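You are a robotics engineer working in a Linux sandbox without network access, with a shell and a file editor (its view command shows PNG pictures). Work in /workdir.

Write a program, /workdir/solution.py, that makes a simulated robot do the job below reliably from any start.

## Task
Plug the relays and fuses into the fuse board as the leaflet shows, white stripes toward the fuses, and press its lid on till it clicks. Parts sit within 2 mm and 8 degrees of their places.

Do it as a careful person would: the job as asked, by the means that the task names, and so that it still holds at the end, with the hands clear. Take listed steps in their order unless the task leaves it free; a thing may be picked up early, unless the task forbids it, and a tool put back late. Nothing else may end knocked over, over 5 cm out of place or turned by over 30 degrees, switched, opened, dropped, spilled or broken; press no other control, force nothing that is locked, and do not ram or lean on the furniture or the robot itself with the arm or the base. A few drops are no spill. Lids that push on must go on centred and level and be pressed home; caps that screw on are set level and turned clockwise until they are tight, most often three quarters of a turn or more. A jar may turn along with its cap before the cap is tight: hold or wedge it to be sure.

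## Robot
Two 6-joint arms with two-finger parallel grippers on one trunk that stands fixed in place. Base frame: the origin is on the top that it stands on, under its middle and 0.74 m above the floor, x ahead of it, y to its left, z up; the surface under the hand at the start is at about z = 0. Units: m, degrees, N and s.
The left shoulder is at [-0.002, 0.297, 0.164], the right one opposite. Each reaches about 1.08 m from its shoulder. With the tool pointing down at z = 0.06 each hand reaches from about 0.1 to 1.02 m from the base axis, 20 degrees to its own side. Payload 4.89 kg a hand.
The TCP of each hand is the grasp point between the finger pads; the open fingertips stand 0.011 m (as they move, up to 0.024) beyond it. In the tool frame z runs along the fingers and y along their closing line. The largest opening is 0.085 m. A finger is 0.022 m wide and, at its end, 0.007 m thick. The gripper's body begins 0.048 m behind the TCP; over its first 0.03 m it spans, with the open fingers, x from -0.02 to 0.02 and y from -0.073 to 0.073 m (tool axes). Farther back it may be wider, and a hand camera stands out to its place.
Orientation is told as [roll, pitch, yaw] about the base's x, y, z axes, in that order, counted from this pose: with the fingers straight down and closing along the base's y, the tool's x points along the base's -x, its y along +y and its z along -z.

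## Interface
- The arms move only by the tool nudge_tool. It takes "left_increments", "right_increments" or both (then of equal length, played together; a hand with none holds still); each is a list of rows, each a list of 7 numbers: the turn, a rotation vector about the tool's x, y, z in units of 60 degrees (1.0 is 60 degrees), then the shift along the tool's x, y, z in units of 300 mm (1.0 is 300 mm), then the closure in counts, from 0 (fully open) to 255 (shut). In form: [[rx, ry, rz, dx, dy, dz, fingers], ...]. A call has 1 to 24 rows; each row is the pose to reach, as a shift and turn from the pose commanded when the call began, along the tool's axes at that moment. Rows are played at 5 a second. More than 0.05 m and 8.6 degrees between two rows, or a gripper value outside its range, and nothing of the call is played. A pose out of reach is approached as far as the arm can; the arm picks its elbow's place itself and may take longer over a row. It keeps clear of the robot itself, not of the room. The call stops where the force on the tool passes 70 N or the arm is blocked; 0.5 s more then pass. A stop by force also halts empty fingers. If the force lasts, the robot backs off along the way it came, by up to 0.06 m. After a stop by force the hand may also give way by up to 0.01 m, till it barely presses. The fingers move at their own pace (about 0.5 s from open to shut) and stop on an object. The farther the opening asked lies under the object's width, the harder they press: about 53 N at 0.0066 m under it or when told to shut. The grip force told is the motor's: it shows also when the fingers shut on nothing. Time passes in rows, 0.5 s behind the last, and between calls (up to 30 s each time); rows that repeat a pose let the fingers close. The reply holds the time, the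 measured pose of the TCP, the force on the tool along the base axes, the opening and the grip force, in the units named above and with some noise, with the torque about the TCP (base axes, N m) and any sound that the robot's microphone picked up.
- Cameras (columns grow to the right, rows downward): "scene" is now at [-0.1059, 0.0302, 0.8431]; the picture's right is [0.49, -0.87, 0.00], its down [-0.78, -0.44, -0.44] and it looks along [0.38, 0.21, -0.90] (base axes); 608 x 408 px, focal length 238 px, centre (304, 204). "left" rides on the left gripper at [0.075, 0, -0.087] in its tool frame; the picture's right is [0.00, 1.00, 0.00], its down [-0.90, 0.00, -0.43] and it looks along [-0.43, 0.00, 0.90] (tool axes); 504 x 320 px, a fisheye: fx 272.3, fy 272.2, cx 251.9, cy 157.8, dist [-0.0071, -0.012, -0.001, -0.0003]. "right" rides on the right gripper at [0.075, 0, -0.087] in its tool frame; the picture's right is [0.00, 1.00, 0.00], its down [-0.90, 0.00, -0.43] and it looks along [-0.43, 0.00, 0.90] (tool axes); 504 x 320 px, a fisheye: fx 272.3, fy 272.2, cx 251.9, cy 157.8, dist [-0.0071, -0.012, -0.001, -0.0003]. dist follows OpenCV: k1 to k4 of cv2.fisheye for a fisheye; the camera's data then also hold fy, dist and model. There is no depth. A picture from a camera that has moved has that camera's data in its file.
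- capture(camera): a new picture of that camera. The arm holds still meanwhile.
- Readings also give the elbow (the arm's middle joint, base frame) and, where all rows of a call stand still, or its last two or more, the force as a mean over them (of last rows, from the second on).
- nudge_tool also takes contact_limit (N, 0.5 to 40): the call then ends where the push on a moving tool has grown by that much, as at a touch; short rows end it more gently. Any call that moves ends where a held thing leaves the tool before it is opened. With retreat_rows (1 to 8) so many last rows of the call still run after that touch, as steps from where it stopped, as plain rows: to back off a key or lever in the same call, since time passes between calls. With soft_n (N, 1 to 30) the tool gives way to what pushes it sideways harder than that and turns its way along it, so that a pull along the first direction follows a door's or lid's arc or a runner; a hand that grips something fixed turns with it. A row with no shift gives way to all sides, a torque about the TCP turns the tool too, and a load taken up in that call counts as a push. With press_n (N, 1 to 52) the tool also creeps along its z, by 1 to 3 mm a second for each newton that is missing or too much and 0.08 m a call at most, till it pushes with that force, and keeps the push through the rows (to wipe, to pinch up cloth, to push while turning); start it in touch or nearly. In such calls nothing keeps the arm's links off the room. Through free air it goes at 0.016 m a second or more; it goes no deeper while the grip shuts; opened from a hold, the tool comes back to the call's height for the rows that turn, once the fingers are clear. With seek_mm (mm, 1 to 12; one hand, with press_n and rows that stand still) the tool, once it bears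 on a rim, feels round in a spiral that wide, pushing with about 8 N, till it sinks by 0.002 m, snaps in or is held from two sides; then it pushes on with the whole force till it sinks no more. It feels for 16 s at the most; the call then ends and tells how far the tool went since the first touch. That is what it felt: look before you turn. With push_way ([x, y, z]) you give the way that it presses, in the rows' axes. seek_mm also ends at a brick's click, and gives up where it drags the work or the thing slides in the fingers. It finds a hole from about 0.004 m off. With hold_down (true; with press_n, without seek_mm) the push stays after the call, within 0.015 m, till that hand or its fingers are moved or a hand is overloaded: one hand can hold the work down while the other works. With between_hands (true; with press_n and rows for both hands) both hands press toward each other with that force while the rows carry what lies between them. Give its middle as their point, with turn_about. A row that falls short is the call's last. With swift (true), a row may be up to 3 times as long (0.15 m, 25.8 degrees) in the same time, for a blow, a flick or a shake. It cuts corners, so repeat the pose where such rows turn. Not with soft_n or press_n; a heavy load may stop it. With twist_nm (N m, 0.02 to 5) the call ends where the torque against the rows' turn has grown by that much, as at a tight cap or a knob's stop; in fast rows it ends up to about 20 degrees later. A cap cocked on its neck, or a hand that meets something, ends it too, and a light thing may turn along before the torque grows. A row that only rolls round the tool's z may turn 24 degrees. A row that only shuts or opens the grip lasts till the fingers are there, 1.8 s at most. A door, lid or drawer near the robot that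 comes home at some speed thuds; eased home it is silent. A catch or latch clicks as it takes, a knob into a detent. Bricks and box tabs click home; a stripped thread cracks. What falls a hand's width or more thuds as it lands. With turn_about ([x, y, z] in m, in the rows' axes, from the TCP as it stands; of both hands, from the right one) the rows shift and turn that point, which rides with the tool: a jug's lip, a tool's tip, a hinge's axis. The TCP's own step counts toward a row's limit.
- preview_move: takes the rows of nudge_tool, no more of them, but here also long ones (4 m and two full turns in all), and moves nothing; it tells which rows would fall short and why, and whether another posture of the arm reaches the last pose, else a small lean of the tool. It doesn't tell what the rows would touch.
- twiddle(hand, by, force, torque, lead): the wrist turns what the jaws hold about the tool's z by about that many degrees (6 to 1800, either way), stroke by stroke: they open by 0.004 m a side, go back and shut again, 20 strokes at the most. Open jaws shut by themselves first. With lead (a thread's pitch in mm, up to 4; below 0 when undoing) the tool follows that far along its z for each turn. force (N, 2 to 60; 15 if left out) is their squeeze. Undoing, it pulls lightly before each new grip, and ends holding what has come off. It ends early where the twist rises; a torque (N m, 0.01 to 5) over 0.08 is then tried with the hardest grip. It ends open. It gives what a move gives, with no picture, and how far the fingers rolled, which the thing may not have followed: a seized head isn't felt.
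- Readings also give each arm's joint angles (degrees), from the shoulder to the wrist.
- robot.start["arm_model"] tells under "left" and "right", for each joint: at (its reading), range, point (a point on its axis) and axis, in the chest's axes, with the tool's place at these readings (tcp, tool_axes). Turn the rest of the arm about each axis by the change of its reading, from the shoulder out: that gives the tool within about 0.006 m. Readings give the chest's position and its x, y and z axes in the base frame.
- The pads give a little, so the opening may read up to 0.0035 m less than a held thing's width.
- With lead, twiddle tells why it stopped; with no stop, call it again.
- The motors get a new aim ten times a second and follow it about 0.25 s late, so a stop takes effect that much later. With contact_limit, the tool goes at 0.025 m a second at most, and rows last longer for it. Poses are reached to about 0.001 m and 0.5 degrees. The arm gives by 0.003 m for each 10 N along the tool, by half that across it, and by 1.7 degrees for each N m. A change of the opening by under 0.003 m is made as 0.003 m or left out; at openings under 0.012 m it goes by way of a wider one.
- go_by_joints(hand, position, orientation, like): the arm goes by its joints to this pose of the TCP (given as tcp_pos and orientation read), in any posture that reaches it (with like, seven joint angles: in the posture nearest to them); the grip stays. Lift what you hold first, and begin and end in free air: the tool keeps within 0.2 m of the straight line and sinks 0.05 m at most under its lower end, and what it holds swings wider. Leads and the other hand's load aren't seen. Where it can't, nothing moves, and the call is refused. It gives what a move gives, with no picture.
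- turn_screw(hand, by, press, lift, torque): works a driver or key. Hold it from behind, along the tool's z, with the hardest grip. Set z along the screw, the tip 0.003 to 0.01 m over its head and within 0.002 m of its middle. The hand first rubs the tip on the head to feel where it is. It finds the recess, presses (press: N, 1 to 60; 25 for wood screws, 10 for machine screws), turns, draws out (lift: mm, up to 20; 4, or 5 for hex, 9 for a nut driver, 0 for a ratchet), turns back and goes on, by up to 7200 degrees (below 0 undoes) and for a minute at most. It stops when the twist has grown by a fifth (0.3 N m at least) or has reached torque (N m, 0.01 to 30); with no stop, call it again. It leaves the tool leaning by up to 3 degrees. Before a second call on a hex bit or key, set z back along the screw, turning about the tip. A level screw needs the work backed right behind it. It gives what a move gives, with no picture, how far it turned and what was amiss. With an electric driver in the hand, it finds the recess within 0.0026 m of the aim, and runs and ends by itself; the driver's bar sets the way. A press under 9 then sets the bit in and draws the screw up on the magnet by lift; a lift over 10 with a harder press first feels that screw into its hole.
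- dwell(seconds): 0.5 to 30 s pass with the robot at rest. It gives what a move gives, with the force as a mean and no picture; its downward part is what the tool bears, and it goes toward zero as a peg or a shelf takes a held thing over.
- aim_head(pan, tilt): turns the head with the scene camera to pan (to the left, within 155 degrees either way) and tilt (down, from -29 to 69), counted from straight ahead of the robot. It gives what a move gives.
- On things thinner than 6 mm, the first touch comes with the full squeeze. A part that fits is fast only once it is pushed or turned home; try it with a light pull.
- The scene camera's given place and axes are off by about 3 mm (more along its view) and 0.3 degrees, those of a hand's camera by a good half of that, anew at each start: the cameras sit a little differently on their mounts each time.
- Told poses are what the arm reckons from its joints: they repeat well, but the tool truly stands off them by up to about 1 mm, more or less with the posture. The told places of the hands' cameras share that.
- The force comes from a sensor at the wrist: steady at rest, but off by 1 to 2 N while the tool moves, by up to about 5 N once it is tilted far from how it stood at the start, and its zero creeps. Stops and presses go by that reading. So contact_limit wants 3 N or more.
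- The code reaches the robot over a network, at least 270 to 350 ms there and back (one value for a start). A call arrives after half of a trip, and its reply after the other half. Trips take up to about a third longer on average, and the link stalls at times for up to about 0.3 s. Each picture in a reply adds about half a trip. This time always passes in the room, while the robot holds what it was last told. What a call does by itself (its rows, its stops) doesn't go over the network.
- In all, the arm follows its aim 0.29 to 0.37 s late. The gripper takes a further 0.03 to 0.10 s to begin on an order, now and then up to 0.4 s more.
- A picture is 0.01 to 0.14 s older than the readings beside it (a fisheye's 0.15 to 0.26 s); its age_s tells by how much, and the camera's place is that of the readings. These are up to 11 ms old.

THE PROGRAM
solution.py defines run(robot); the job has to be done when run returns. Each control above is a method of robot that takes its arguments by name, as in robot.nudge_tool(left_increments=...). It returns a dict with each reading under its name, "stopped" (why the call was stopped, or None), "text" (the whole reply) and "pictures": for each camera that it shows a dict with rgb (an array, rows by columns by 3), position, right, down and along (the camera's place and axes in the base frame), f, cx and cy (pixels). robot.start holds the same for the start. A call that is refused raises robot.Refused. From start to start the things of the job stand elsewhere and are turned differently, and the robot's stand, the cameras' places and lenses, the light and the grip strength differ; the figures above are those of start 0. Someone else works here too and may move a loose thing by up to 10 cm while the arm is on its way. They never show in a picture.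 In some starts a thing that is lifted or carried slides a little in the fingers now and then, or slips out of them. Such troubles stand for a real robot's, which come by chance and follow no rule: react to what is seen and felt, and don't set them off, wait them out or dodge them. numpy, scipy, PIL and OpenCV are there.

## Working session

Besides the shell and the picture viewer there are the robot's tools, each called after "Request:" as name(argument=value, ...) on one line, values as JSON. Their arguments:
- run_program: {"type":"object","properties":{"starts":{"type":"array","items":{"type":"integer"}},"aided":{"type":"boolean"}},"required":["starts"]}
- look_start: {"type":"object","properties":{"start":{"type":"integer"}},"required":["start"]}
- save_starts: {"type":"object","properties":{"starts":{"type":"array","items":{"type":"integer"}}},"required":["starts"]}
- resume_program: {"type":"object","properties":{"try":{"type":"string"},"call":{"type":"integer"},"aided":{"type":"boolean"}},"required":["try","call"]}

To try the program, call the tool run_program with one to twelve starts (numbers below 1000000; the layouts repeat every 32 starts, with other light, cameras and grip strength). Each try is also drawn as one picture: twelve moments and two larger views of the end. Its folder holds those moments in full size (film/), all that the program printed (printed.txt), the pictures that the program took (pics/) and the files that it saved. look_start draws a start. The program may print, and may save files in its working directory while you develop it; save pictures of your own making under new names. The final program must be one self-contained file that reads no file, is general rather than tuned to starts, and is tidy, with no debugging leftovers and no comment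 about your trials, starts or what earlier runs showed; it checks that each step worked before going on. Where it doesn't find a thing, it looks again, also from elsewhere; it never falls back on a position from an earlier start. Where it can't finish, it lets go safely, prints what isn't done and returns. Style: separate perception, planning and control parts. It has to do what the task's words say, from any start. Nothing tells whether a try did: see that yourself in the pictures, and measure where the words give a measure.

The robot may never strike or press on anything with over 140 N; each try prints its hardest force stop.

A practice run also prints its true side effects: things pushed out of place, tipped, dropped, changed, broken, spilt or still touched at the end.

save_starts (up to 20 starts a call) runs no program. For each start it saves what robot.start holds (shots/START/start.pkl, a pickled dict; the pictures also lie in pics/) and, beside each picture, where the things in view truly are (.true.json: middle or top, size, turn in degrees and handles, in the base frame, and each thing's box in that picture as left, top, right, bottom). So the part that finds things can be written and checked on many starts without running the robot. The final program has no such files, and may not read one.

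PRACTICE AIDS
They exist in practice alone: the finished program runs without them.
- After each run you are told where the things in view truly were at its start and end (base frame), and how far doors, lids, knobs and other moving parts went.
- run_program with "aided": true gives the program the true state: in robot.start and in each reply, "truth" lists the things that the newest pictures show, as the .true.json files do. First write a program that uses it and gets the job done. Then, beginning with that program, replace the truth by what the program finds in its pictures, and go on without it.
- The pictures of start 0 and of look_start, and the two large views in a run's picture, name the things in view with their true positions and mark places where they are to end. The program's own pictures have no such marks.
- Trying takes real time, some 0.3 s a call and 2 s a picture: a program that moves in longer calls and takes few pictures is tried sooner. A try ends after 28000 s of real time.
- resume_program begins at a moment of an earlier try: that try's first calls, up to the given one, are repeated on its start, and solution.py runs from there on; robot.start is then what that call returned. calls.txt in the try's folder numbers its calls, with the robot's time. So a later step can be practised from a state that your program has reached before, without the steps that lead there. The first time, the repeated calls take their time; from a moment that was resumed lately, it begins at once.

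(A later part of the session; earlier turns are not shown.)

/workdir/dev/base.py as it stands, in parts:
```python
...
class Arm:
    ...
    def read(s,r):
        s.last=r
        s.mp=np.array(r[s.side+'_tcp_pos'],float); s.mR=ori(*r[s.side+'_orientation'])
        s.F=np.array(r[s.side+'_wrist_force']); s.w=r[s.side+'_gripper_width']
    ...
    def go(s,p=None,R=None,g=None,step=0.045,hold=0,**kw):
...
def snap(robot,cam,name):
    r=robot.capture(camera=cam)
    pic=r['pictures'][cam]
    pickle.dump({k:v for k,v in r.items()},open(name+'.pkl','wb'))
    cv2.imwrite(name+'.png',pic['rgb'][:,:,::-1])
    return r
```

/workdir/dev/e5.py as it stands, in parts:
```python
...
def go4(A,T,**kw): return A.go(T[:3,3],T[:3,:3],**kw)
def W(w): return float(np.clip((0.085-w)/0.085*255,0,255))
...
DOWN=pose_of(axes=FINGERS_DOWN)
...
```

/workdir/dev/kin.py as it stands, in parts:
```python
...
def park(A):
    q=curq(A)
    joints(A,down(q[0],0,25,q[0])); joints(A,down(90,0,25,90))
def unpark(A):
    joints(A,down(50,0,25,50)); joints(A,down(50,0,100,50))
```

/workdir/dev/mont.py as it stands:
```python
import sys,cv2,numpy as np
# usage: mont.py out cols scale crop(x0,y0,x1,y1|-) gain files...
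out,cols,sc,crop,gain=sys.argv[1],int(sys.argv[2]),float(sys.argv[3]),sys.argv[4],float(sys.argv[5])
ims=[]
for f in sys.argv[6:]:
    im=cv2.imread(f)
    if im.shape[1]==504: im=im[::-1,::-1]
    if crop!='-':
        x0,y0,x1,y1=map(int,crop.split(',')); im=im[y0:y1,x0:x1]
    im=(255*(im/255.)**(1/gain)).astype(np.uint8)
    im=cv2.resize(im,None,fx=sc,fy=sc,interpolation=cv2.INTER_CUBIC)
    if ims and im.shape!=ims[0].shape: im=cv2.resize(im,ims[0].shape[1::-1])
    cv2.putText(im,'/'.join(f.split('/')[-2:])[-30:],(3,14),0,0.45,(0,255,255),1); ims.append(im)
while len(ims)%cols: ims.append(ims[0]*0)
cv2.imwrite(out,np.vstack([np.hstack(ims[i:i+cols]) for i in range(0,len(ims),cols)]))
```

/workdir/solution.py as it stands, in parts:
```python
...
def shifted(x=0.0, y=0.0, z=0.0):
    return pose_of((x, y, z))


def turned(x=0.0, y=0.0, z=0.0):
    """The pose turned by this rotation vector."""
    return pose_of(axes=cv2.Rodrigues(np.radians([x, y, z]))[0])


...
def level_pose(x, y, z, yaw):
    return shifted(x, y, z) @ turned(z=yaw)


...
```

```bash
cd /workdir && head -32 runs/012_start1/printed.txt | cut -c1-220; python dev/mont.py tmp/a.png 3 1.25 - 1.3 runs/012_start1/l_{0,a,b,c,d,e,f,g,h,i,j}.png
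```

```text
['stopped', 'text', 'time', 'left_tcp_pos', 'left_orientation', 'left_wrist_force', 'left_torque', 'left_gripper_width', 'left_finger_force', 'left_joint angles', 'left_elbow', 'right_tcp_pos', 'right_orientation', 'righ
[17.25, 15.01, 0.0, 84.74, 99.75, 90.0, 17.27]
384.6 left [0.1221, 0.1262, 0.703] [-0.1, 0.1, -0.1] F [-0.8, 0.4, -0.4] w 0.0853 0.0 q [51.4, 0.6, 0.0, 24.1, 24.7, 89.8, 51.4] | 
386.7 left [-0.074, 0.1504, 0.703] [0.0, 0.1, -0.1] F [0.4, 0.2, -0.6] w 0.0853 0.0 q [89.9, 0.9, 0.0, 23.7, 24.6, 89.9, 89.9] | 
388.9 right [0.1281, -0.1305, 0.7019] [0.1, 0.3, 0.1] F [-0.7, 0.1, -0.1] w 0.0848 0.0 q [49.8, -0.1, 0.0, 25.2, 25.0, 89.7, 49.7] | 
392.6 right [0.2691, 0.0382, 0.278] [0.0, 0.1, 0.1] F [-0.9, 0.5, 0.6] w 0.0848 0.1 q [50.0, 0.0, 0.0, 100.2, 100.1, 89.9, 49.9] | 
grip 411.8 [0.2102, 0.2602, 0.0724] [0.1, -0.1, 111.4] F [-1.2, -0.5, 1.1] w 0.01 59.9 | 
lift 415.5 [0.2108, 0.2598, 0.1721] [0.2, -0.1, 111.4] F [-0.5, -0.3, -1.5] w 0.01 59.5 | 
cmd 44.0 act 43.3 426.7 [0.1796, 0.0004, 0.1157] [0.1, -0.3, 89.6] F [-0.9, 0.2, -0.7] w 0.01 60.3 | 
[-0.04, -0.12, 0.01]
cmd 42.0 act 41.8 428.2 [0.1796, 0.0003, 0.1142] [0.1, -0.3, 89.6] F [-1.4, -0.1, -0.8] w 0.01 59.7 | 
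[-0.02, -0.19, 0.0]
cmd 40.0 act 39.2 429.8 [0.1795, 0.0002, 0.1116] [0.1, -0.3, 89.6] F [-0.8, -0.4, -0.6] w 0.01 59.8 | 
[0.04, -0.09, 0.01]
cmd 38.0 act 38.1 431.3 [0.1796, 0.0002, 0.1105] [0.0, -0.2, 89.7] F [-0.2, -0.4, 0.6] w 0.01 59.8 | 
[-0.06, -0.12, 0.06]
cmd 36.0 act 35.4 432.8 [0.1798, 0.0001, 0.1078] [0.1, -0.3, 89.7] F [-0.3, -0.8, -0.4] w 0.01 59.4 | 
[0.06, -0.15, 0.06]
cmd 34.0 act 34.1 434.4 [0.1797, 0.0003, 0.1065] [0.1, -0.3, 89.7] F [-0.9, -0.3, -0.6] w 0.01 59.3 | 
[0.0, -0.18, 0.06]
cmd 32.0 act 33.0 435.9 [0.1797, 0.0003, 0.1054] [0.1, -0.2, 89.7] F [-1.8, -2.4, 7.2] w 0.01 60.1 | 
[-0.1, -0.01, 0.05]
cmd 30.0 act 33.0 437.4 [0.1798, 0.0005, 0.1054] [0.1, -0.2, 89.7] F [-0.8, -0.5, 7.9] w 0.01 59.7 | 
[0.0, -0.12, 0.04]
cmd 28.0 act 32.9 439.0 [0.1795, 0.0005, 0.1053] [0.1, -0.2, 89.8] F [0.8, -2.0, 12.8] w 0.01 59.9 | 
[-0.28, 0.04, 0.14]
cmd 26.0 act 32.9 440.5 [0.1799, 0.0006, 0.1053] [0.1, -0.2, 89.8] F [-1.4, -3.1, 19.4] w 0.01 59.6 | 
[-0.41, 0.1, 0.1]
cmd 24.0 act 32.8 442.0 [0.1798, 0.0007, 0.1052] [0.1, -0.2, 89.9] F [-0.5, -5.1, 25.2] w 0.01 59.9 | 
[-0.33, 0.1, 0.16]
FELL SHORT [1.80720826e-01 1.50660281e-04 9.43981072e-02] [1.798e-01 1.000e-04 1.045e-01] , tilt: [0.1, 68.9]
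heard: snap
```

View /workdir/tmp/a.png

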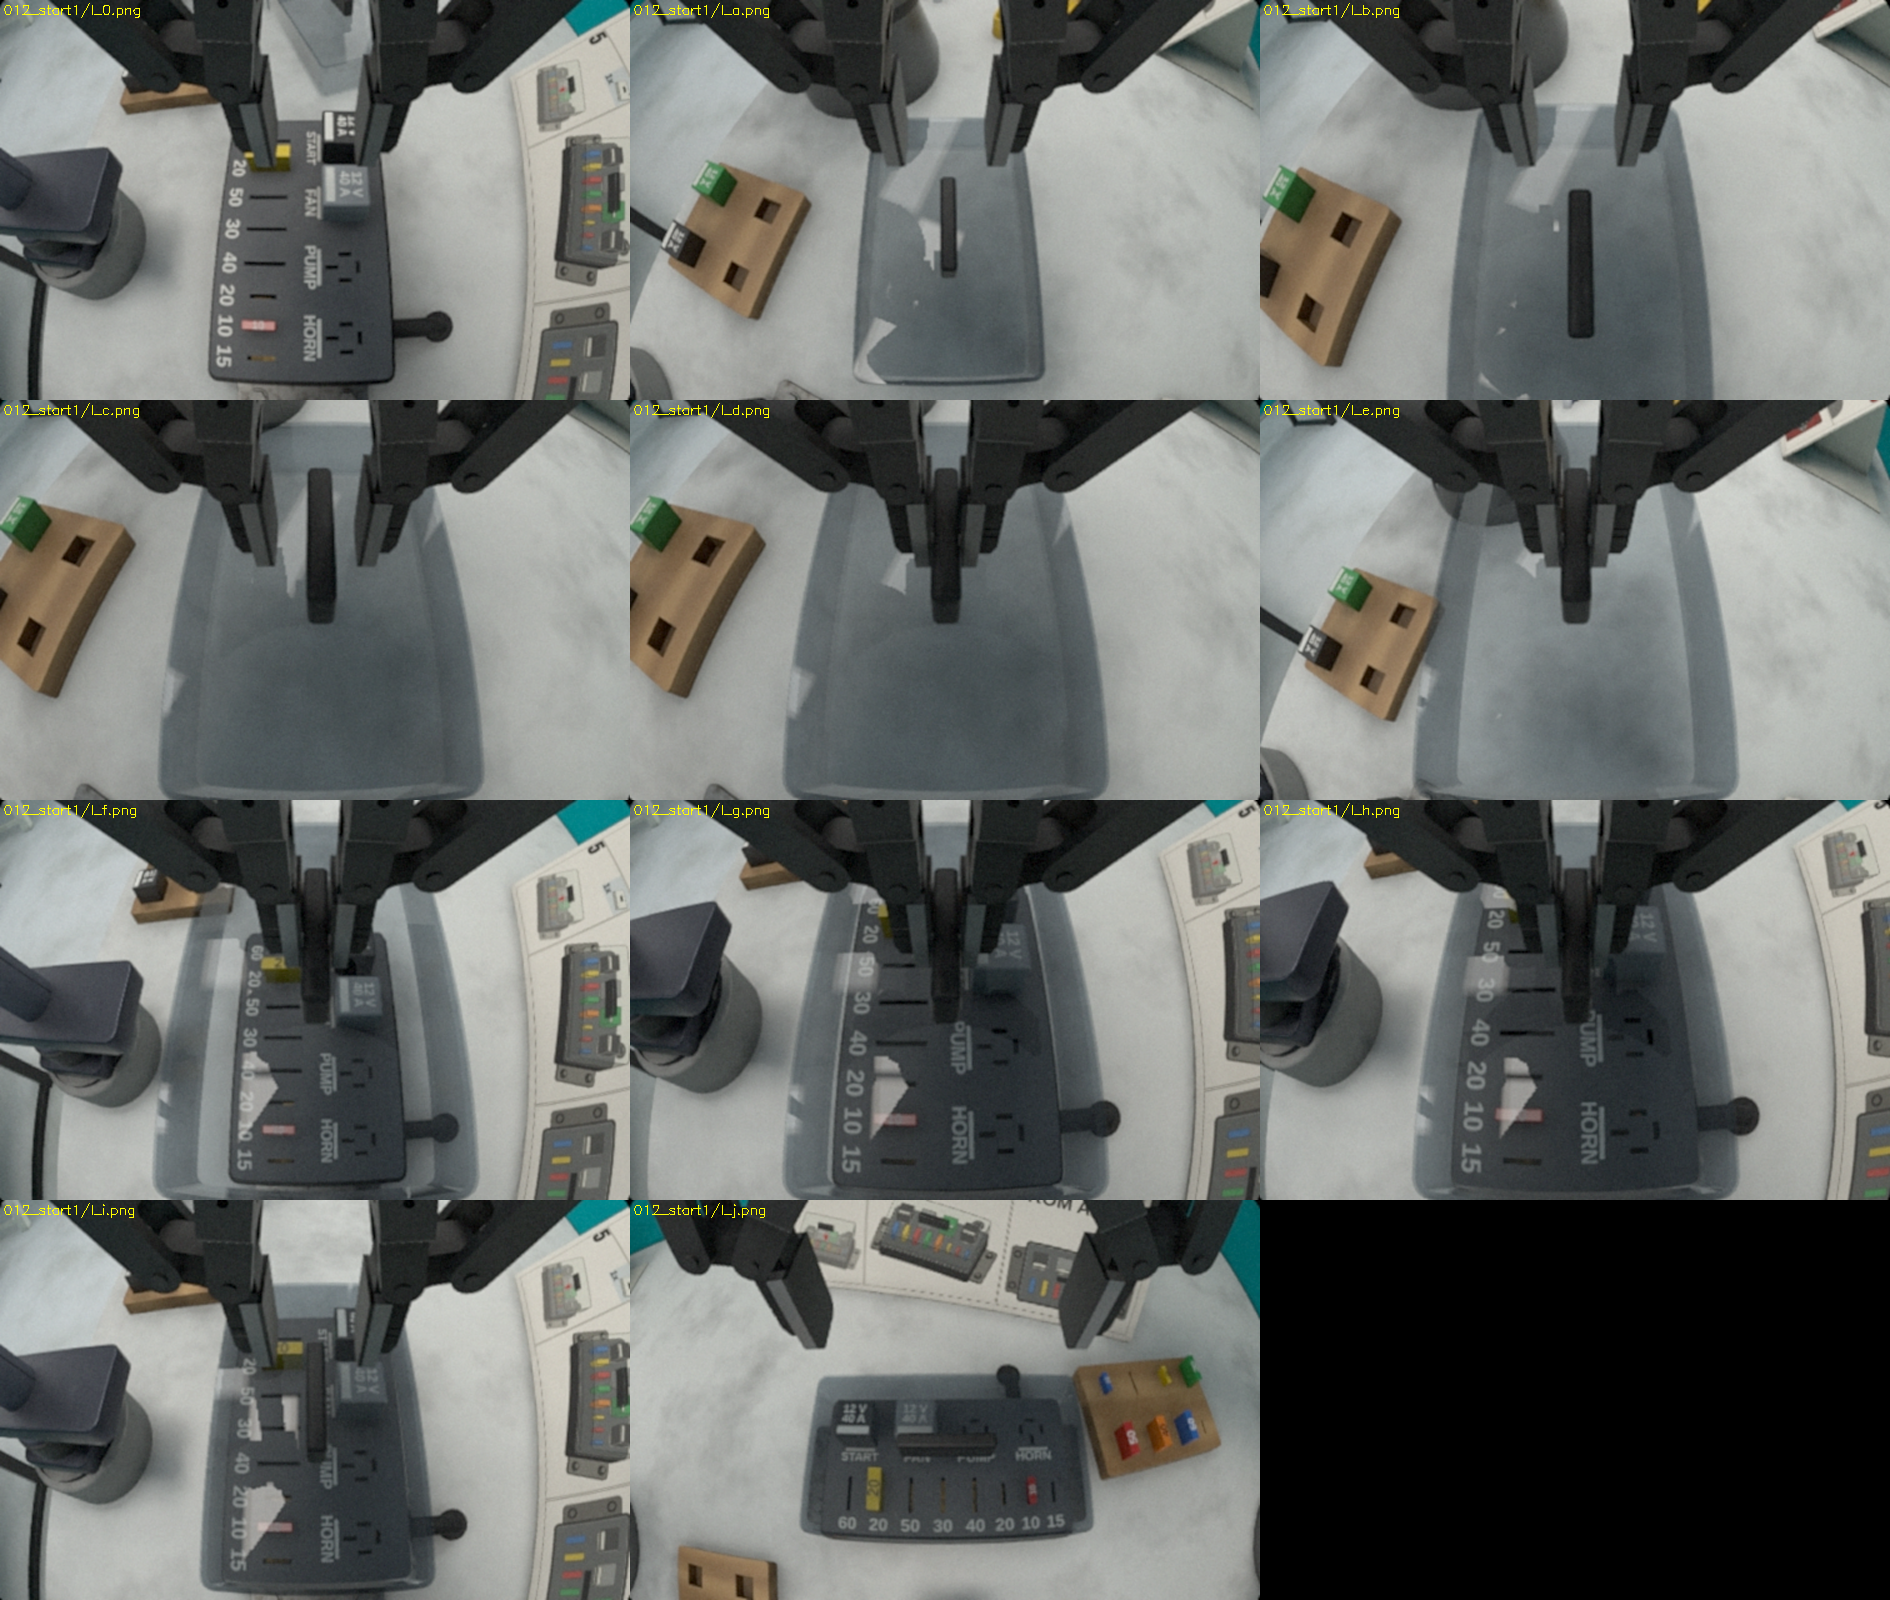

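```bash
cd /workdir && python - <<'E'
e5=open('dev/e5.py').read().split('def run(robot)')[0]
open('dev/e7.py','w').write(e5+'''
def run(robot):
    L=Arm(robot,'left'); Rr=Arm(robot,'right')
    robot.aim_head(pan=0,tilt=69)
    L.go(L.p*[1,1,0]+[0,0,0.42]); Rr.go(Rr.p*[1,1,0]+[0,0,0.42])
    park(L); park(Rr); out=[]
    for A,s in ((Rr,1),):
        unpark(A); go4(A,level_pose(0.2,s*0.1,0.14,0)@DOWN,g=W(0.04),hold=2); print(A.p,A.mp); A.p,A.R=A.mp.copy(),A.mR.copy()
        for cam in (1,-1):
          for lean in (0,15,30,-15):
            print('arm',A.side,'cam',cam,'lean',lean)
            for x in (0.12,0.09,0.06,0.03,0,-0.03):
                line=''
                for y in (0.10,0.13,0.16,0.19,0.22,0.25,0.28,0.31,0.34):
                    G=level_pose(x,s*y,0.03,0)@turned(x=-s*lean)@level_pose(0,0,0.024,s*cam*90)@DOWN
                    G1=shifted(z=0.08)@G; G0=G1.copy(); G0[0,3]=0.2
                    rows=[[float(v) for v in r] for r in A.rows([(T[:3,3],T[:3,:3],A.g) for T in (G0,G1,G)])]
                    t=robot.preview_move(**{A.side+'_increments':rows})['text']
                    out.append((A.side,cam,lean,x,y,t))
                    line+=' . ' if 'every row' in t else ' A ' if 'other arm' in t else ' B ' if 'body' in t else ' ? '
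                print('%5.2f'%x,line)
    pickle.dump(out,open('reach.pkl','wb'))
''')
E
cat src/*.py dev/base.py dev/kin.py dev/e7.py > solution.py
```

```text
(no output)
```

Request:
run_program(starts=[1], aided=true)

```text
start 1: the program ran to its end; ended at 149 s after 442 calls; force stops 0; side effects: none; picture: runs/013_start1/film.png
truly, at the start (base frame, m): large blue fuse middle [0.207, -0.232, 0.022], turned -83.0 degrees; large yellow fuse middle [0.262, -0.187, 0.022], turned -83.0 degrees; large red fuse middle [0.198, -0.157, 0.022], turned -83.0 degrees; large green fuse middle [0.271, -0.262, 0.022], turned -83.0 degrees; large orange fuse middle [0.202, -0.194, 0.022], turned -83.0 degrees; small yellow fuse middle [0.267, -0.225, 0.021], turned -83.0 degrees; small red fuse middle [0.212, -0.27, 0.021], turned -83.0 degrees; small blue fuse middle [0.257, -0.149, 0.021], turned -83.0 degrees; black relay middle [0.01, 0.169, 0.026], turned -87.0 degrees; grey relay middle [0.067, 0.232, 0.026], turned -87.0 degrees; green relay middle [0.007, 0.229, 0.026], turned -87.0 degrees; black relay middle [0.07, 0.172, 0.026], turned -87.0 degrees; clear lid middle [0.212, 0.261, 0.032], turned -68.0 degrees; fuse board leaflet middle [0.463, -0.025, 0.133], turned -103.0 degrees; fuse block middle [0.235, -0.209, 0.009], turned -83.0 degrees
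truly, at the end (base frame, m): large blue fuse middle [0.207, -0.232, 0.022], turned -83.0 degrees; large yellow fuse middle [0.262, -0.187, 0.022], turned -83.0 degrees; large red fuse middle [0.198, -0.157, 0.022], turned -83.0 degrees; large green fuse middle [0.271, -0.262, 0.022], turned -83.0 degrees; large orange fuse middle [0.202, -0.194, 0.022], turned -83.0 degrees; small yellow fuse middle [0.267, -0.225, 0.021], turned -83.0 degrees; small red fuse middle [0.212, -0.27, 0.021], turned -83.0 degrees; small blue fuse middle [0.257, -0.149, 0.021], turned -83.0 degrees; black relay middle [0.01, 0.169, 0.026], turned -87.0 degrees; grey relay middle [0.067, 0.232, 0.026], turned -87.0 degrees; green relay middle [0.007, 0.229, 0.026], turned -87.0 degrees; black relay middle [0.07, 0.172, 0.026], turned -87.0 degrees; clear lid middle [0.212, 0.261, 0.032], turned -68.0 degrees; relay block middle [0.039, 0.2, 0.009], turned -87.0 degrees; fuse board leaflet middle [0.463, -0.025, 0.133], turned -103.0 degrees; fuse block middle [0.235, -0.209, 0.009], turned -83.0 degrees
.7023] [0.0, -0.2, 0.0] F [0.1, 0.1, 0.1] w 0.0853 0.1 q [90.4, 0.1, 0.0, 24.9, 25.0, 90.2, 90.4] | 
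14.3 right [0.3474, -0.3443, 0.7019] [0.1, -0.1, 0.0] F [0.0, -0.4, 0.4] w 0.0853 0.1 q [-12.1, -0.3, 0.0, 25.4, 25.3, 89.9, -12.1] | 
18.1 right [-0.0744, -0.1542, 0.7018] [0.0, -0.2, 0.0] F [0.0, -0.1, 0.7] w 0.0853 0.1 q [90.3, 0.0, 0.0, 25.1, 25.1, 90.2, 90.3] | 
20.2 right [0.1275, -0.1305, 0.7018] [0.1, 0.2, 0.0] F [-0.5, 0.2, 0.9] w 0.0853 0.0 q [49.8, -0.1, 0.0, 25.2, 25.0, 89.8, 49.8] | 
24.0 right [0.2695, 0.0386, 0.2788] [0.0, 0.1, 0.0] F [0.0, 0.2, 0.8] w 0.0853 0.0 q [50.0, 0.0, 0.0, 100.0, 100.0, 90.0, 50.0] | 
[0.2  0.1  0.14] [0.1996 0.0999 0.1403]
arm right cam 1 lean 0
 0.12  .  .  .  .  .  .  .  A  A 
 0.09  .  .  .  .  .  .  .  A  A 
 0.06  .  .  .  .  .  .  .  A  A 
 0.03  B  B  .  .  .  .  .  A  A 
 0.00  B  B  B  .  .  .  .  A  A 
-0.03  B  B  B  .  .  .  .  A  A 
arm right cam 1 lean 15
 0.12  .  .  .  .  .  .  A  A  A 
 0.09  .  .  .  .  .  A  A  A  A 
 0.06  .  .  .  .  .  A  A  A  A 
 0.03  .  .  .  .  .  A  A  A  A 
 0.00  .  .  .  .  .  .  A  A  A 
-0.03  B  .  .  .  .  .  A  A  A 
arm right cam 1 lean 30
 0.12  .  .  .  .  .  A  B  B  B 
 0.09  .  .  .  .  A  A  B  B  B 
 0.06  .  .  .  .  A  A  B  B  B 
 0.03  .  .  .  .  A  A  B  B  B 
 0.00  .  .  .  .  A  A  B  B  B 
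-0.03  .  .  .  .  A  A  B  B  B 
arm right cam 1 lean -15
 0.12  .  .  .  .  .  .  .  .  A 
 0.09  .  .  .  .  .  .  .  .  A 
 0.06  .  .  .  .  .  .  .  B  A 
 0.03  .  B  B  B  B  .  .  .  A 
 0.00  B  B  B  B  B  .  .  .  A 
-0.03  B  B  B  B  B  .  .  .  A 
arm right cam -1 lean 0
 0.12  .  .  .  .  .  .  A  A  A 
 0.09  .  .  .  .  .  A  A  A  A 
 0.06  .  .  .  .  .  A  A  A  A 
 0.03  B  B  .  .  .  A  A  A  A 
 0.00  B  B  B  .  .  A  A  A  A 
-0.03  B  B  B  .  .  A  A  A  A 
arm right cam -1 lean 15
 0.12  .  .  .  .  .  A  A  A  A 
 0.09  .  .  .  .  A  A  A  A  A 
 0.06  .  .  .  .  A  A  A  A  A 
 0.03  .  .  .  .  A  A  A  A  A 
 0.00  .  .  .  .  A  A  A  A  A 
-0.03  B  .  .  .  A  A  A  A  A 
arm right cam -1 lean 30
 0.12  .  .  .  .  A  A  B  B  B 
 0.09  .  .  .  .  A  A  B  B  B 
 0.06  .  .  .  A  A  A  B  B  B 
 0.03  .  .  .  A  A  A  B  B  B 
 0.00  .  .  .  A  A  A  B  B  B 
-0.03  .  .  .  A  A  A  B  B  B 
arm right cam -1 lean -15
 0.12  .  .  .  .  .  .  .  A  A 
 0.09  .  .  .  .  .  .  .  A  A 
 0.06  .  .  .  .  .  .  A  A  A 
 0.03  .  B  B  B  B  .  A  A  A 
 0.00  B  B  B  B  B  .  .  A  A 
-0.03  B  B  B  B  B  .  .  A  A
```

```bash
cd /workdir && python dev/mont.py tmp/a.png 4 4 195,55,310,165 1.8 runs/011_start1/{ly_c,ly_d,ly_e,ly_f,sr_c,sr_d,sr_e,sr_f,grey_c,grey_d,grey_e,grey_f,black_c,black_d,black_e,black_f}.png; ls runs/009_start1
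```

```text
board_right0.pkl
board_right0.png
board_right1.pkl
board_right1.png
board_right2.pkl
board_right2.png
board_right3.pkl
board_right3.png
board_right4.pkl
board_right4.png
board_right5.pkl
board_right5.png
board_right6.pkl
board_right6.png
board_right7.pkl
board_right7.png
calls.txt
fblock.pkl
fblock.png
film
film.png
fing_right150.pkl
fing_right150.png
fing_right255.pkl
fing_right255.png
gr_a.pkl
gr_a.png
gr_b.pkl
gr_b.png
gr_c.pkl
gr_c.png
gr_d.pkl
gr_d.png
gr_e.pkl
gr_e.png
gr_f.pkl
gr_f.png
gr_g.pkl
gr_g.png
lid0.pkl
lid0.png
lid1.pkl
lid1.png
lid2.pkl
lid2.png
lo_a.pkl
lo_a.png
lo_b.pkl
lo_b.png
lo_c.pkl
lo_c.png
lo_d.pkl
lo_d.png
lo_e.pkl
lo_e.png
lo_f.pkl
lo_f.png
lo_g.pkl
lo_g.png
pics
printed.txt
rblock.pkl
rblock.png
sc.pkl
sc.png
solution.py
sy_a.pkl
sy_a.png
sy_b.pkl
sy_b.png
sy_c.pkl
sy_c.png
sy_d.pkl
sy_d.png
sy_e.pkl
sy_e.png
sy_f.pkl
sy_f.png
sy_g.pkl
sy_g.png
```

View /workdir/tmp/a.png

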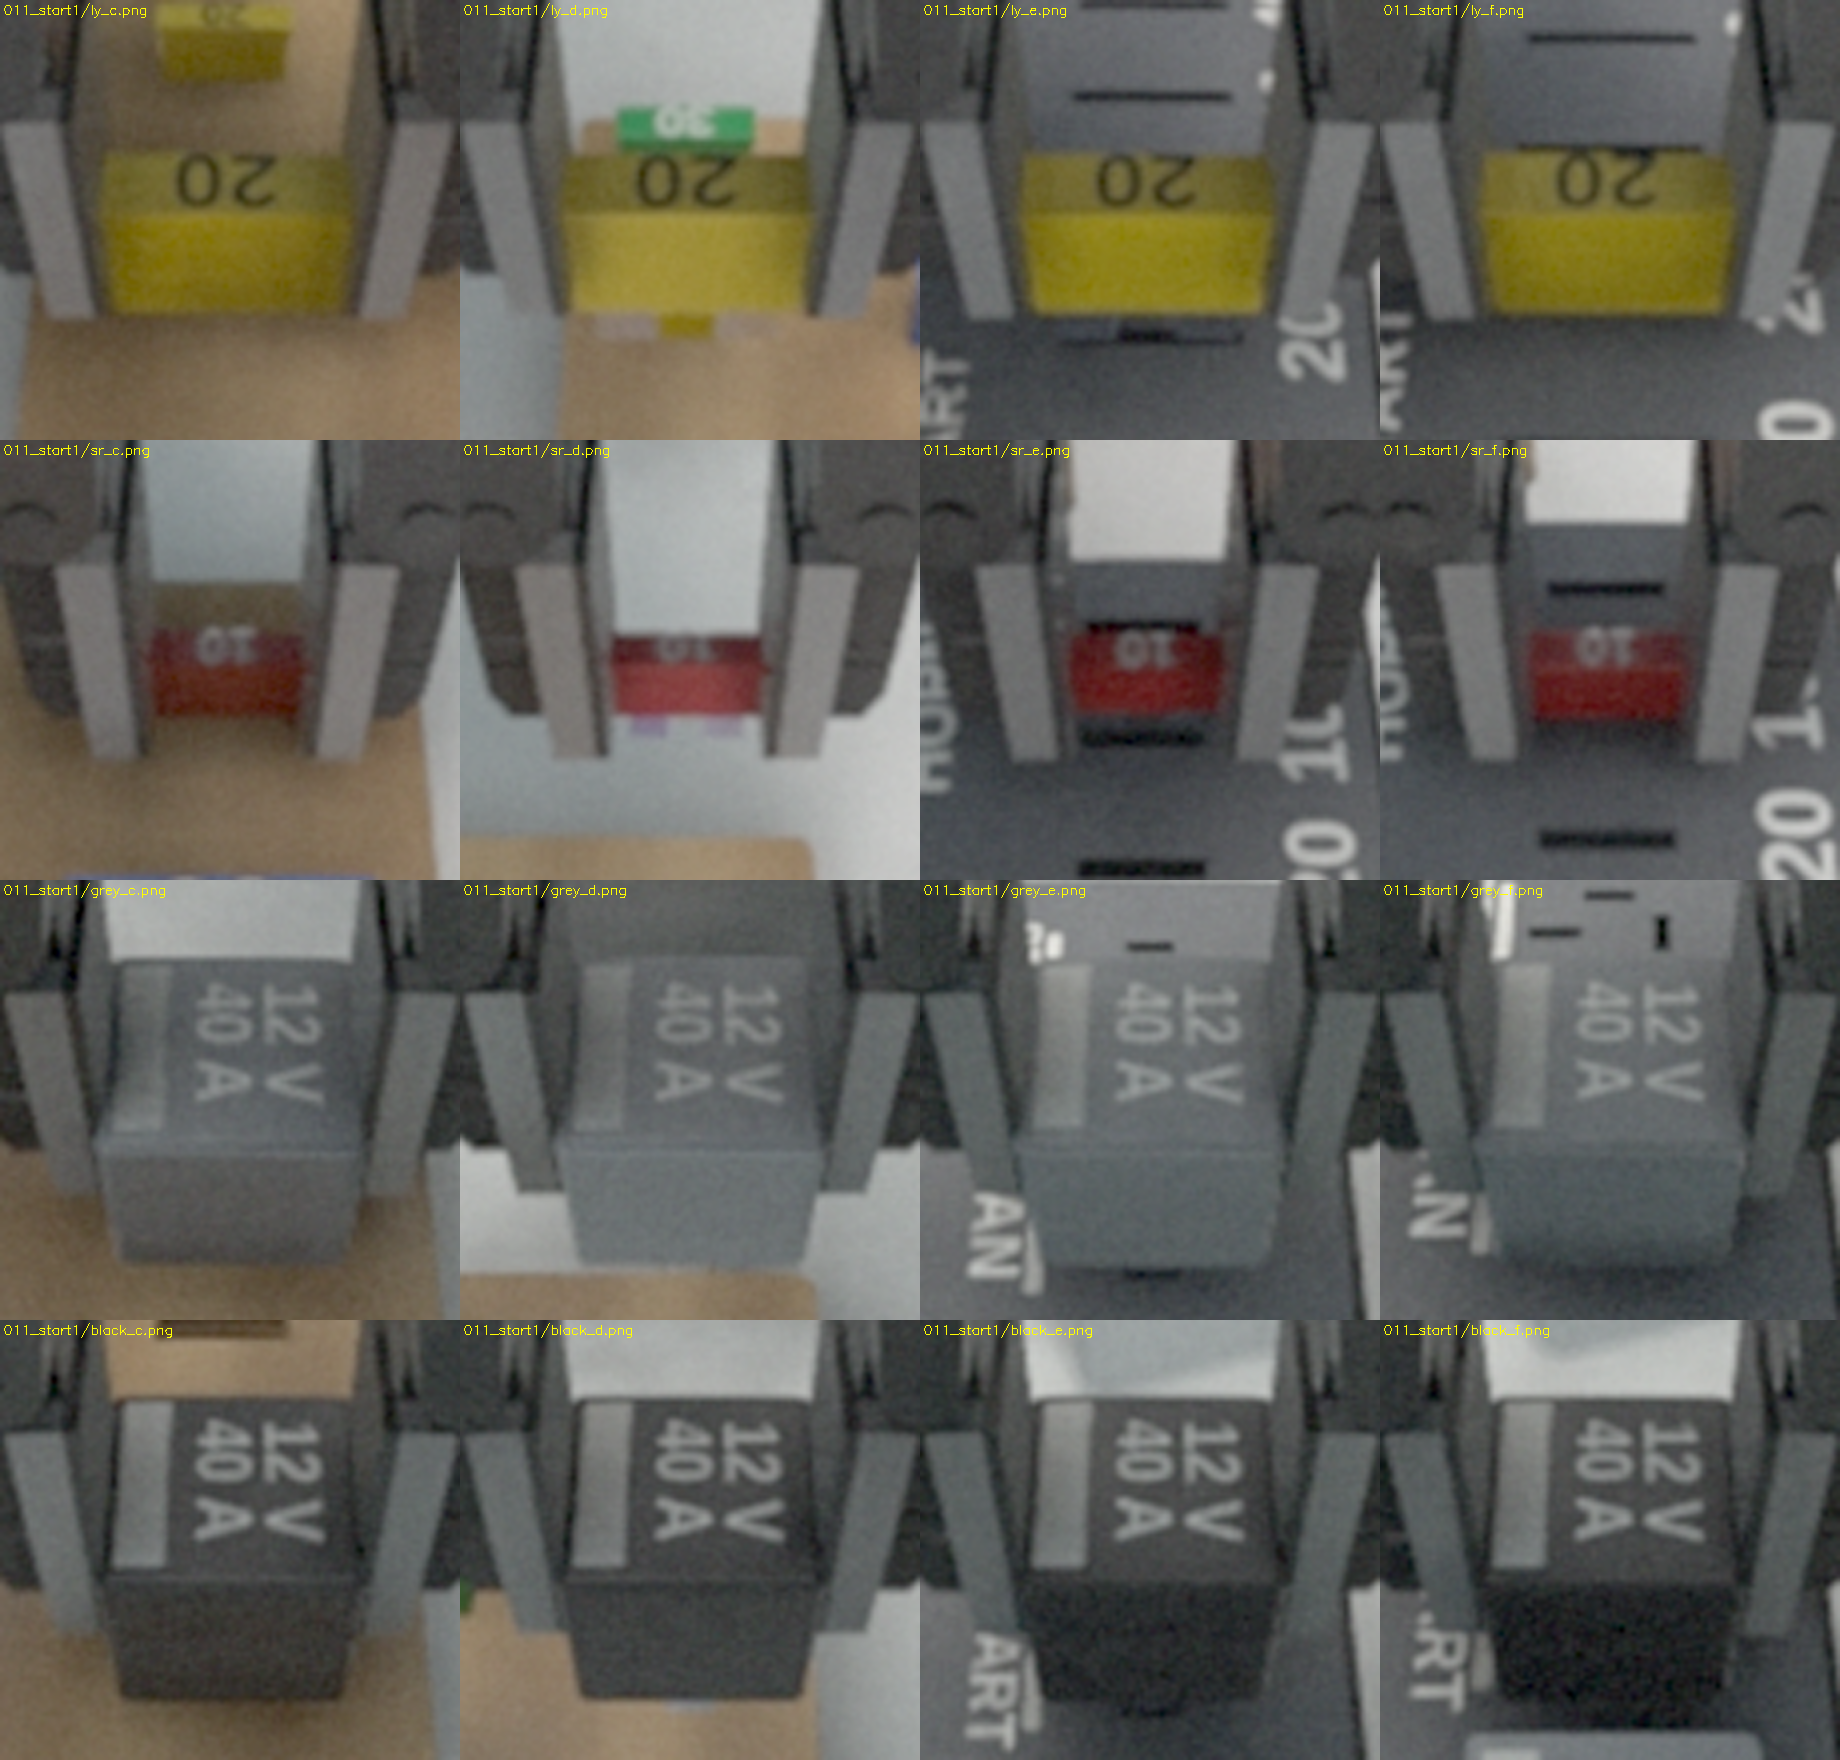

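```bash
cd /workdir && cat > dev/e8.py <<'E'
def run(robot):
    L=Arm(robot,'left'); Rr=Arm(robot,'right')
    robot.aim_head(pan=0,tilt=69)
    L.go(L.p*[1,1,0]+[0,0,0.42]); Rr.go(Rr.p*[1,1,0]+[0,0,0.42])
    global short
    short=lambda r,s: print(s,r[s+'_wrist_force'],r['stopped']) if r['stopped'] or max(map(abs,r[s+'_wrist_force']))>3 else None
    park(L); park(Rr); robot.dwell(seconds=0.5)
    snap(robot,'scene','parked')
E
cat dev/base.py dev/kin.py dev/e8.py > solution.py
```

```text
(no output)
```

Request:
run_program(starts=[0,2,3,4,5,6,7,8,9], aided=true)

```text
start 0: the program ran to its end; ended at 20 s after 9 calls; force stops 0; side effects: none; picture: runs/014_start0/film.png
truly, at the start (base frame, m): large blue fuse middle [0.055, -0.226, 0.022], turned -101.0 degrees; large yellow fuse middle [0.121, -0.2, 0.022], turned -101.0 degrees; large red fuse middle [0.069, -0.151, 0.022], turned -101.0 degrees; large orange fuse middle [0.062, -0.189, 0.022], turned -101.0 degrees; black relay middle [0.007, 0.144, 0.026], turned -112.0 degrees; grey relay middle [0.085, 0.178, 0.026], turned -112.0 degrees; green relay middle [0.03, 0.2, 0.026], turned -112.0 degrees; black relay middle [0.063, 0.122, 0.026], turned -112.0 degrees; clear lid middle [0.227, 0.295, 0.032], turned -69.0 degrees; fuse board leaflet middle [0.484, -0.039, 0.133], turned -84.0 degrees
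truly, at the end (base frame, m): large blue fuse middle [0.055, -0.226, 0.022], turned -101.0 degrees; large yellow fuse middle [0.121, -0.2, 0.022], turned -101.0 degrees; large red fuse middle [0.069, -0.151, 0.022], turned -101.0 degrees; large green fuse middle [0.107, -0.274, 0.022], turned -101.0 degrees; large orange fuse middle [0.062, -0.189, 0.022], turned -101.0 degrees; black relay middle [0.007, 0.144, 0.026], turned -112.0 degrees; grey relay middle [0.085, 0.178, 0.026], turned -112.0 degrees; green relay middle [0.03, 0.2, 0.026], turned -112.0 degrees; black relay middle [0.063, 0.122, 0.026], turned -112.0 degrees; clear lid middle [0.227, 0.295, 0.032], turned -69.0 degrees

start 2: the program ran to its end; ended at 20 s after 9 calls; force stops 0; side effects: none; picture: runs/014_start2/film.png
truly, at the start (base frame, m): large blue fuse middle [0.012, -0.172, 0.022], turned -100.0 degrees; large yellow fuse middle [0.078, -0.145, 0.022], turned -100.0 degrees; large red fuse middle [0.025, -0.098, 0.022], turned -100.0 degrees; large green fuse middle [0.065, -0.22, 0.022], turned -100.0 degrees; large orange fuse middle [0.019, -0.135, 0.022], turned -100.0 degrees; small blue fuse middle [0.084, -0.107, 0.021], turned -100.0 degrees; black relay middle [0.078, 0.106, 0.026], turned -88.0 degrees; grey relay middle [0.136, 0.168, 0.026], turned -88.0 degrees; green relay middle [0.076, 0.166, 0.026], turned -88.0 degrees; black relay middle [0.138, 0.108, 0.026], turned -88.0 degrees; clear lid middle [0.334, 0.184, 0.032], turned -93.0 degrees; fuse board leaflet middle [0.407, -0.148, 0.133], turned -94.0 degrees
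truly, at the end (base frame, m): large blue fuse middle [0.012, -0.172, 0.022], turned -100.0 degrees; large yellow fuse middle [0.078, -0.145, 0.022], turned -100.0 degrees; large red fuse middle [0.025, -0.098, 0.022], turned -100.0 degrees; large green fuse middle [0.065, -0.22, 0.022], turned -100.0 degrees; large orange fuse middle [0.019, -0.135, 0.022], turned -100.0 degrees; black relay middle [0.078, 0.106, 0.026], turned -88.0 degrees; grey relay middle [0.136, 0.168, 0.026], turned -88.0 degrees; green relay middle [0.076, 0.166, 0.026], turned -88.0 degrees; black relay middle [0.138, 0.108, 0.026], turned -88.0 degrees; clear lid middle [0.334, 0.184, 0.032], turned -93.0 degrees

start 3: the program ran to its end; ended at 21 s after 9 calls; force stops 0; side effects: none; picture: runs/014_start3/film.png
truly, at the start (base frame, m): large blue fuse middle [0.226, -0.232, 0.022], turned -73.0 degrees; large yellow fuse middle [0.272, -0.179, 0.022], turned -73.0 degrees; large red fuse middle [0.204, -0.16, 0.022], turned -73.0 degrees; large green fuse middle [0.294, -0.251, 0.022], turned -73.0 degrees; large orange fuse middle [0.215, -0.196, 0.022], turned -73.0 degrees; small yellow fuse middle [0.283, -0.215, 0.021], turned -73.0 degrees; small red fuse middle [0.237, -0.269, 0.021], turned -73.0 degrees; small blue fuse middle [0.261, -0.142, 0.021], turned -73.0 degrees; black relay middle [0.007, 0.2, 0.026], turned -97.0 degrees; grey relay middle [0.074, 0.252, 0.026], turned -97.0 degrees; green relay middle [0.014, 0.26, 0.026], turned -97.0 degrees; black relay middle [0.066, 0.193, 0.026], turned -97.0 degrees; clear lid middle [0.231, 0.229, 0.032], turned -88.0 degrees; fuse board leaflet middle [0.466, 0.042, 0.133], turned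 -85.0 degrees; fuse block middle [0.249, -0.206, 0.009], turned -73.0 degrees
truly, at the end (base frame, m): large blue fuse middle [0.226, -0.232, 0.022], turned -73.0 degrees; large yellow fuse middle [0.272, -0.179, 0.022], turned -73.0 degrees; large red fuse middle [0.204, -0.16, 0.022], turned -73.0 degrees; large green fuse middle [0.294, -0.251, 0.022], turned -73.0 degrees; large orange fuse middle [0.215, -0.196, 0.022], turned -73.0 degrees; small yellow fuse middle [0.283, -0.215, 0.021], turned -73.0 degrees; small red fuse middle [0.237, -0.269, 0.021], turned -73.0 degrees; small blue fuse middle [0.261, -0.142, 0.021], turned -73.0 degrees; black relay middle [0.007, 0.2, 0.026], turned -97.0 degrees; grey relay middle [0.074, 0.252, 0.026], turned -97.0 degrees; green relay middle [0.014, 0.26, 0.026], turned -97.0 degrees; black relay middle [0.066, 0.193, 0.026], turned -97.0 degrees; clear lid middle [0.231, 0.229, 0.032], turned -88.0 degrees

start 4: the program ran to its end; ended at 19 s after 9 calls; force stops 0; side effects: none; picture: runs/014_start4/film.png
truly, at the start (base frame, m): large blue fuse middle [0.026, -0.198, 0.022], turned -108.0 degrees; large yellow fuse middle [0.095, -0.181, 0.022], turned -108.0 degrees; large red fuse middle [0.05, -0.126, 0.022], turned -108.0 degrees; large green fuse middle [0.071, -0.253, 0.022], turned -108.0 degrees; large orange fuse middle [0.038, -0.162, 0.022], turned -108.0 degrees; small blue fuse middle [0.107, -0.145, 0.021], turned -108.0 degrees; black relay middle [0.047, 0.125, 0.026], turned -86.0 degrees; grey relay middle [0.102, 0.189, 0.026], turned -86.0 degrees; green relay middle [0.042, 0.185, 0.026], turned -86.0 degrees; black relay middle [0.107, 0.129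, 0.026], turned -86.0 degrees; clear lid middle [0.286, 0.224, 0.032], turned -97.0 degrees; fuse board leaflet middle [0.501, -0.096, 0.133], turned -82.0 degrees
truly, at the end (base frame, m): large blue fuse middle [0.026, -0.198, 0.022], turned -108.0 degrees; large yellow fuse middle [0.095, -0.181, 0.022], turned -108.0 degrees; large red fuse middle [0.05, -0.126, 0.022], turned -108.0 degrees; large green fuse middle [0.071, -0.253, 0.022], turned -108.0 degrees; large orange fuse middle [0.038, -0.162, 0.022], turned -108.0 degrees; black relay middle [0.047, 0.125, 0.026], turned -86.0 degrees; grey relay middle [0.102, 0.189, 0.026], turned -86.0 degrees; green relay middle [0.042, 0.185, 0.026], turned -86.0 degrees; black relay middle [0.107, 0.129, 0.026], turned -86.0 degrees; clear lid middle [0.286, 0.224, 0.032], turned -97.0 degrees

start 5: the program ran to its end; ended at 20 s after 9 calls; force stops 0; side effects: none; picture: runs/014_start5/film.png
truly, at the start (base frame, m): large blue fuse middle [0.043, -0.202, 0.022], turned -127.0 degrees; large yellow fuse middle [0.114, -0.208, 0.022], turned -127.0 degrees; large red fuse middle [0.09, -0.142, 0.022], turned -127.0 degrees; large orange fuse middle [0.066, -0.172, 0.022], turned -127.0 degrees; small blue fuse middle [0.137, -0.178, 0.021], turned -127.0 degrees; black relay middle [0.017, 0.198, 0.026], turned -113.0 degrees; grey relay middle [0.096, 0.23, 0.026], turned -113.0 degrees; green relay middle [0.04, 0.253, 0.026], turned -113.0 degrees; black relay middle [0.072, 0.174, 0.026], turned -113.0 degrees; clear lid middle [0.228, 0.231, 0.032], turned -89.0 degrees; fuse board leaflet middle [0.457, 0.031, 0.133], turned -100.0 degrees; fuse block middle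 [0.079, -0.205, 0.009], turned -127.0 degrees
truly, at the end (base frame, m): large blue fuse middle [0.043, -0.202, 0.022], turned -127.0 degrees; large yellow fuse middle [0.114, -0.208, 0.022], turned -127.0 degrees; large red fuse middle [0.09, -0.142, 0.022], turned -127.0 degrees; large green fuse middle [0.068, -0.269, 0.022], turned -127.0 degrees; large orange fuse middle [0.066, -0.172, 0.022], turned -127.0 degrees; small blue fuse middle [0.137, -0.178, 0.021], turned -127.0 degrees; black relay middle [0.017, 0.198, 0.026], turned -113.0 degrees; grey relay middle [0.096, 0.23, 0.026], turned -113.0 degrees; green relay middle [0.04, 0.253, 0.026], turned -113.0 degrees; black relay middle [0.072, 0.174, 0.026], turned -113.0 degrees; clear lid middle [0.228, 0.231, 0.032], turned -89.0 degrees

start 6: the program ran to its end; ended at 20 s after 9 calls; force stops 0; side effects: none; picture: runs/014_start6/film.png
truly, at the start (base frame, m): large blue fuse middle [0.018, -0.201, 0.022], turned -94.0 degrees; large yellow fuse middle [0.081, -0.167, 0.022], turned -94.0 degrees; large red fuse middle [0.023, -0.126, 0.022], turned -94.0 degrees; large green fuse middle [0.076, -0.243, 0.022], turned -94.0 degrees; large orange fuse middle [0.021, -0.164, 0.022], turned -94.0 degrees; black relay middle [0.008, 0.147, 0.026], turned -92.0 degrees; grey relay middle [0.07, 0.205, 0.026], turned -92.0 degrees; green relay middle [0.01, 0.207, 0.026], turned -92.0 degrees; black relay middle [0.068, 0.145, 0.026], turned -92.0 degrees; clear lid middle [0.238, 0.193, 0.032], turned -88.0 degrees; fuse board leaflet middle [0.433, -0.073, 0.133], turned -96.0 degrees
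truly, at the end (base frame, m): large blue fuse middle [0.018, -0.201, 0.022], turned -94.0 degrees; large yellow fuse middle [0.081, -0.167, 0.022], turned -94.0 degrees; large red fuse middle [0.023, -0.126, 0.022], turned -94.0 degrees; large green fuse middle [0.076, -0.243, 0.022], turned -94.0 degrees; large orange fuse middle [0.021, -0.164, 0.022], turned -94.0 degrees; black relay middle [0.008, 0.147, 0.026], turned -92.0 degrees; grey relay middle [0.07, 0.205, 0.026], turned -92.0 degrees; green relay middle [0.01, 0.207, 0.026], turned -92.0 degrees; black relay middle [0.068, 0.145, 0.026], turned -92.0 degrees; clear lid middle [0.238, 0.193, 0.032], turned -88.0 degrees

start 7: the program ran to its end; ended at 19 s after 9 calls; force stops 0; side effects: none; picture: runs/014_start7/film.png
truly, at the start (base frame, m): large blue fuse middle [0.052, -0.191, 0.022], turned -69.0 degrees; large yellow fuse middle [0.094, -0.134, 0.022], turned -69.0 degrees; large red fuse middle [0.025, -0.12, 0.022], turned -69.0 degrees; large green fuse middle [0.121, -0.205, 0.022], turned -69.0 degrees; large orange fuse middle [0.038, -0.155, 0.022], turned -69.0 degrees; black relay middle [0.076, 0.198, 0.026], turned -56.0 degrees; green relay middle [0.042, 0.248, 0.026], turned -56.0 degrees; black relay middle [0.126, 0.232, 0.026], turned -56.0 degrees; clear lid middle [0.257, 0.258, 0.032], turned -95.0 degrees; fuse board leaflet middle [0.494, -0.093, 0.133], turned -90.0 degrees
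truly, at the end (base frame, m): large blue fuse middle [0.052, -0.191, 0.022], turned -69.0 degrees; large yellow fuse middle [0.094, -0.134, 0.022], turned -69.0 degrees; large red fuse middle [0.025, -0.12, 0.022], turned -69.0 degrees; large green fuse middle [0.121, -0.205, 0.022], turned -69.0 degrees; large orange fuse middle [0.038, -0.155, 0.022], turned -69.0 degrees; black relay middle [0.076, 0.198, 0.026], turned -56.0 degrees; grey relay middle [0.092, 0.281, 0.026], turned -56.0 degrees; green relay middle [0.042, 0.248, 0.026], turned -56.0 degrees; black relay middle [0.126, 0.232, 0.026], turned -56.0 degrees; clear lid middle [0.257, 0.258, 0.032], turned -95.0 degrees

start 8: the program ran to its end; ended at 19 s after 9 calls; force stops 0; side effects: none; picture: runs/014_start8/film.png
truly, at the start (base frame, m): large blue fuse middle [0.173, -0.278, 0.022], turned -117.0 degrees; large yellow fuse middle [0.244, -0.271, 0.022], turned -117.0 degrees; large red fuse middle [0.207, -0.21, 0.022], turned -117.0 degrees; large green fuse middle [0.21, -0.339, 0.022], turned -117.0 degrees; large orange fuse middle [0.19, -0.244, 0.022], turned -117.0 degrees; small yellow fuse middle [0.227, -0.305, 0.021], turned -117.0 degrees; small red fuse middle [0.156, -0.312, 0.021], turned -117.0 degrees; small blue fuse middle [0.261, -0.237, 0.021], turned -117.0 degrees; black relay middle [0.044, 0.185, 0.026], turned -97.0 degrees; grey relay middle [0.112, 0.237, 0.026], turned -97.0 degrees; green relay middle [0.052, 0.245, 0.026], turned -97.0 degrees; black relay middle [0.104, 0.177, 0.026], turned -97.0 degrees; clear lid middle [0.298, 0.249, 0.032], turned -86.0 degrees; fuse board leaflet middle [0.426, -0.097, 0.133],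 turned -89.0 degrees; fuse block middle [0.208, -0.275, 0.009], turned -117.0 degrees
truly, at the end (base frame, m): large blue fuse middle [0.173, -0.278, 0.022], turned -117.0 degrees; large yellow fuse middle [0.244, -0.271, 0.022], turned -117.0 degrees; large red fuse middle [0.207, -0.21, 0.022], turned -117.0 degrees; large green fuse middle [0.21, -0.339, 0.022], turned -117.0 degrees; large orange fuse middle [0.19, -0.244, 0.022], turned -117.0 degrees; small yellow fuse middle [0.227, -0.305, 0.021], turned -117.0 degrees; small red fuse middle [0.156, -0.312, 0.021], turned -117.0 degrees; small blue fuse middle [0.261, -0.237, 0.021], turned -117.0 degrees; black relay middle [0.044, 0.185, 0.026], turned -97.0 degrees; grey relay middle [0.112, 0.237, 0.026], turned -97.0 degrees; green relay middle [0.052, 0.245, 0.026], turned -97.0 degrees; black relay middle [0.104, 0.177, 0.026], turned -97.0 degrees; clear lid middle [0.298, 0.249, 0.032], turned -86.0 degrees

start 9: the program ran to its end; ended at 21 s after 9 calls; force stops 0; side effects: none; picture: runs/014_start9/film.png
truly, at the start (base frame, m): large blue fuse middle [0.183, -0.261, 0.022], turned -54.0 degrees; large yellow fuse middle [0.209, -0.195, 0.022], turned -54.0 degrees; large red fuse middle [0.138, -0.2, 0.022], turned -54.0 degrees; large green fuse middle [0.254, -0.256, 0.022], turned -54.0 degrees; large orange fuse middle [0.16, -0.23, 0.022], turned -54.0 degrees; small yellow fuse middle [0.231, -0.226, 0.021], turned -54.0 degrees; small red fuse middle [0.205, -0.292, 0.021], turned -54.0 degrees; small blue fuse middle [0.186, -0.164, 0.021], turned -54.0 degrees; black relay middle [0.017, 0.155, 0.026], turned -123.0 degrees; grey relay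 middle [0.1, 0.172, 0.026], turned -123.0 degrees; green relay middle [0.05, 0.205, 0.026], turned -123.0 degrees; black relay middle [0.067, 0.122, 0.026], turned -123.0 degrees; clear lid middle [0.254, 0.271, 0.032], turned -76.0 degrees; fuse board leaflet middle [0.484, -0.012, 0.133], turned -87.0 degrees; fuse block middle [0.196, -0.228, 0.009], turned -54.0 degrees
truly, at the end (base frame, m): large blue fuse middle [0.183, -0.261, 0.022], turned -54.0 degrees; large yellow fuse middle [0.209, -0.195, 0.022], turned -54.0 degrees; large red fuse middle [0.138, -0.2, 0.022], turned -54.0 degrees; large green fuse middle [0.254, -0.256, 0.022], turned -54.0 degrees; large orange fuse middle [0.16, -0.23, 0.022], turned -54.0 degrees; black relay middle [0.017, 0.155, 0.026], turned -123.0 degrees; grey relay middle [0.1, 0.172, 0.026], turned -123.0 degrees; green relay middle [0.05, 0.205, 0.026], turned -123.0 degrees; black relay middle [0.067, 0.122, 0.026], turned -123.0 degrees; clear lid middle [0.254, 0.271, 0.032], turned -76.0 degrees
```

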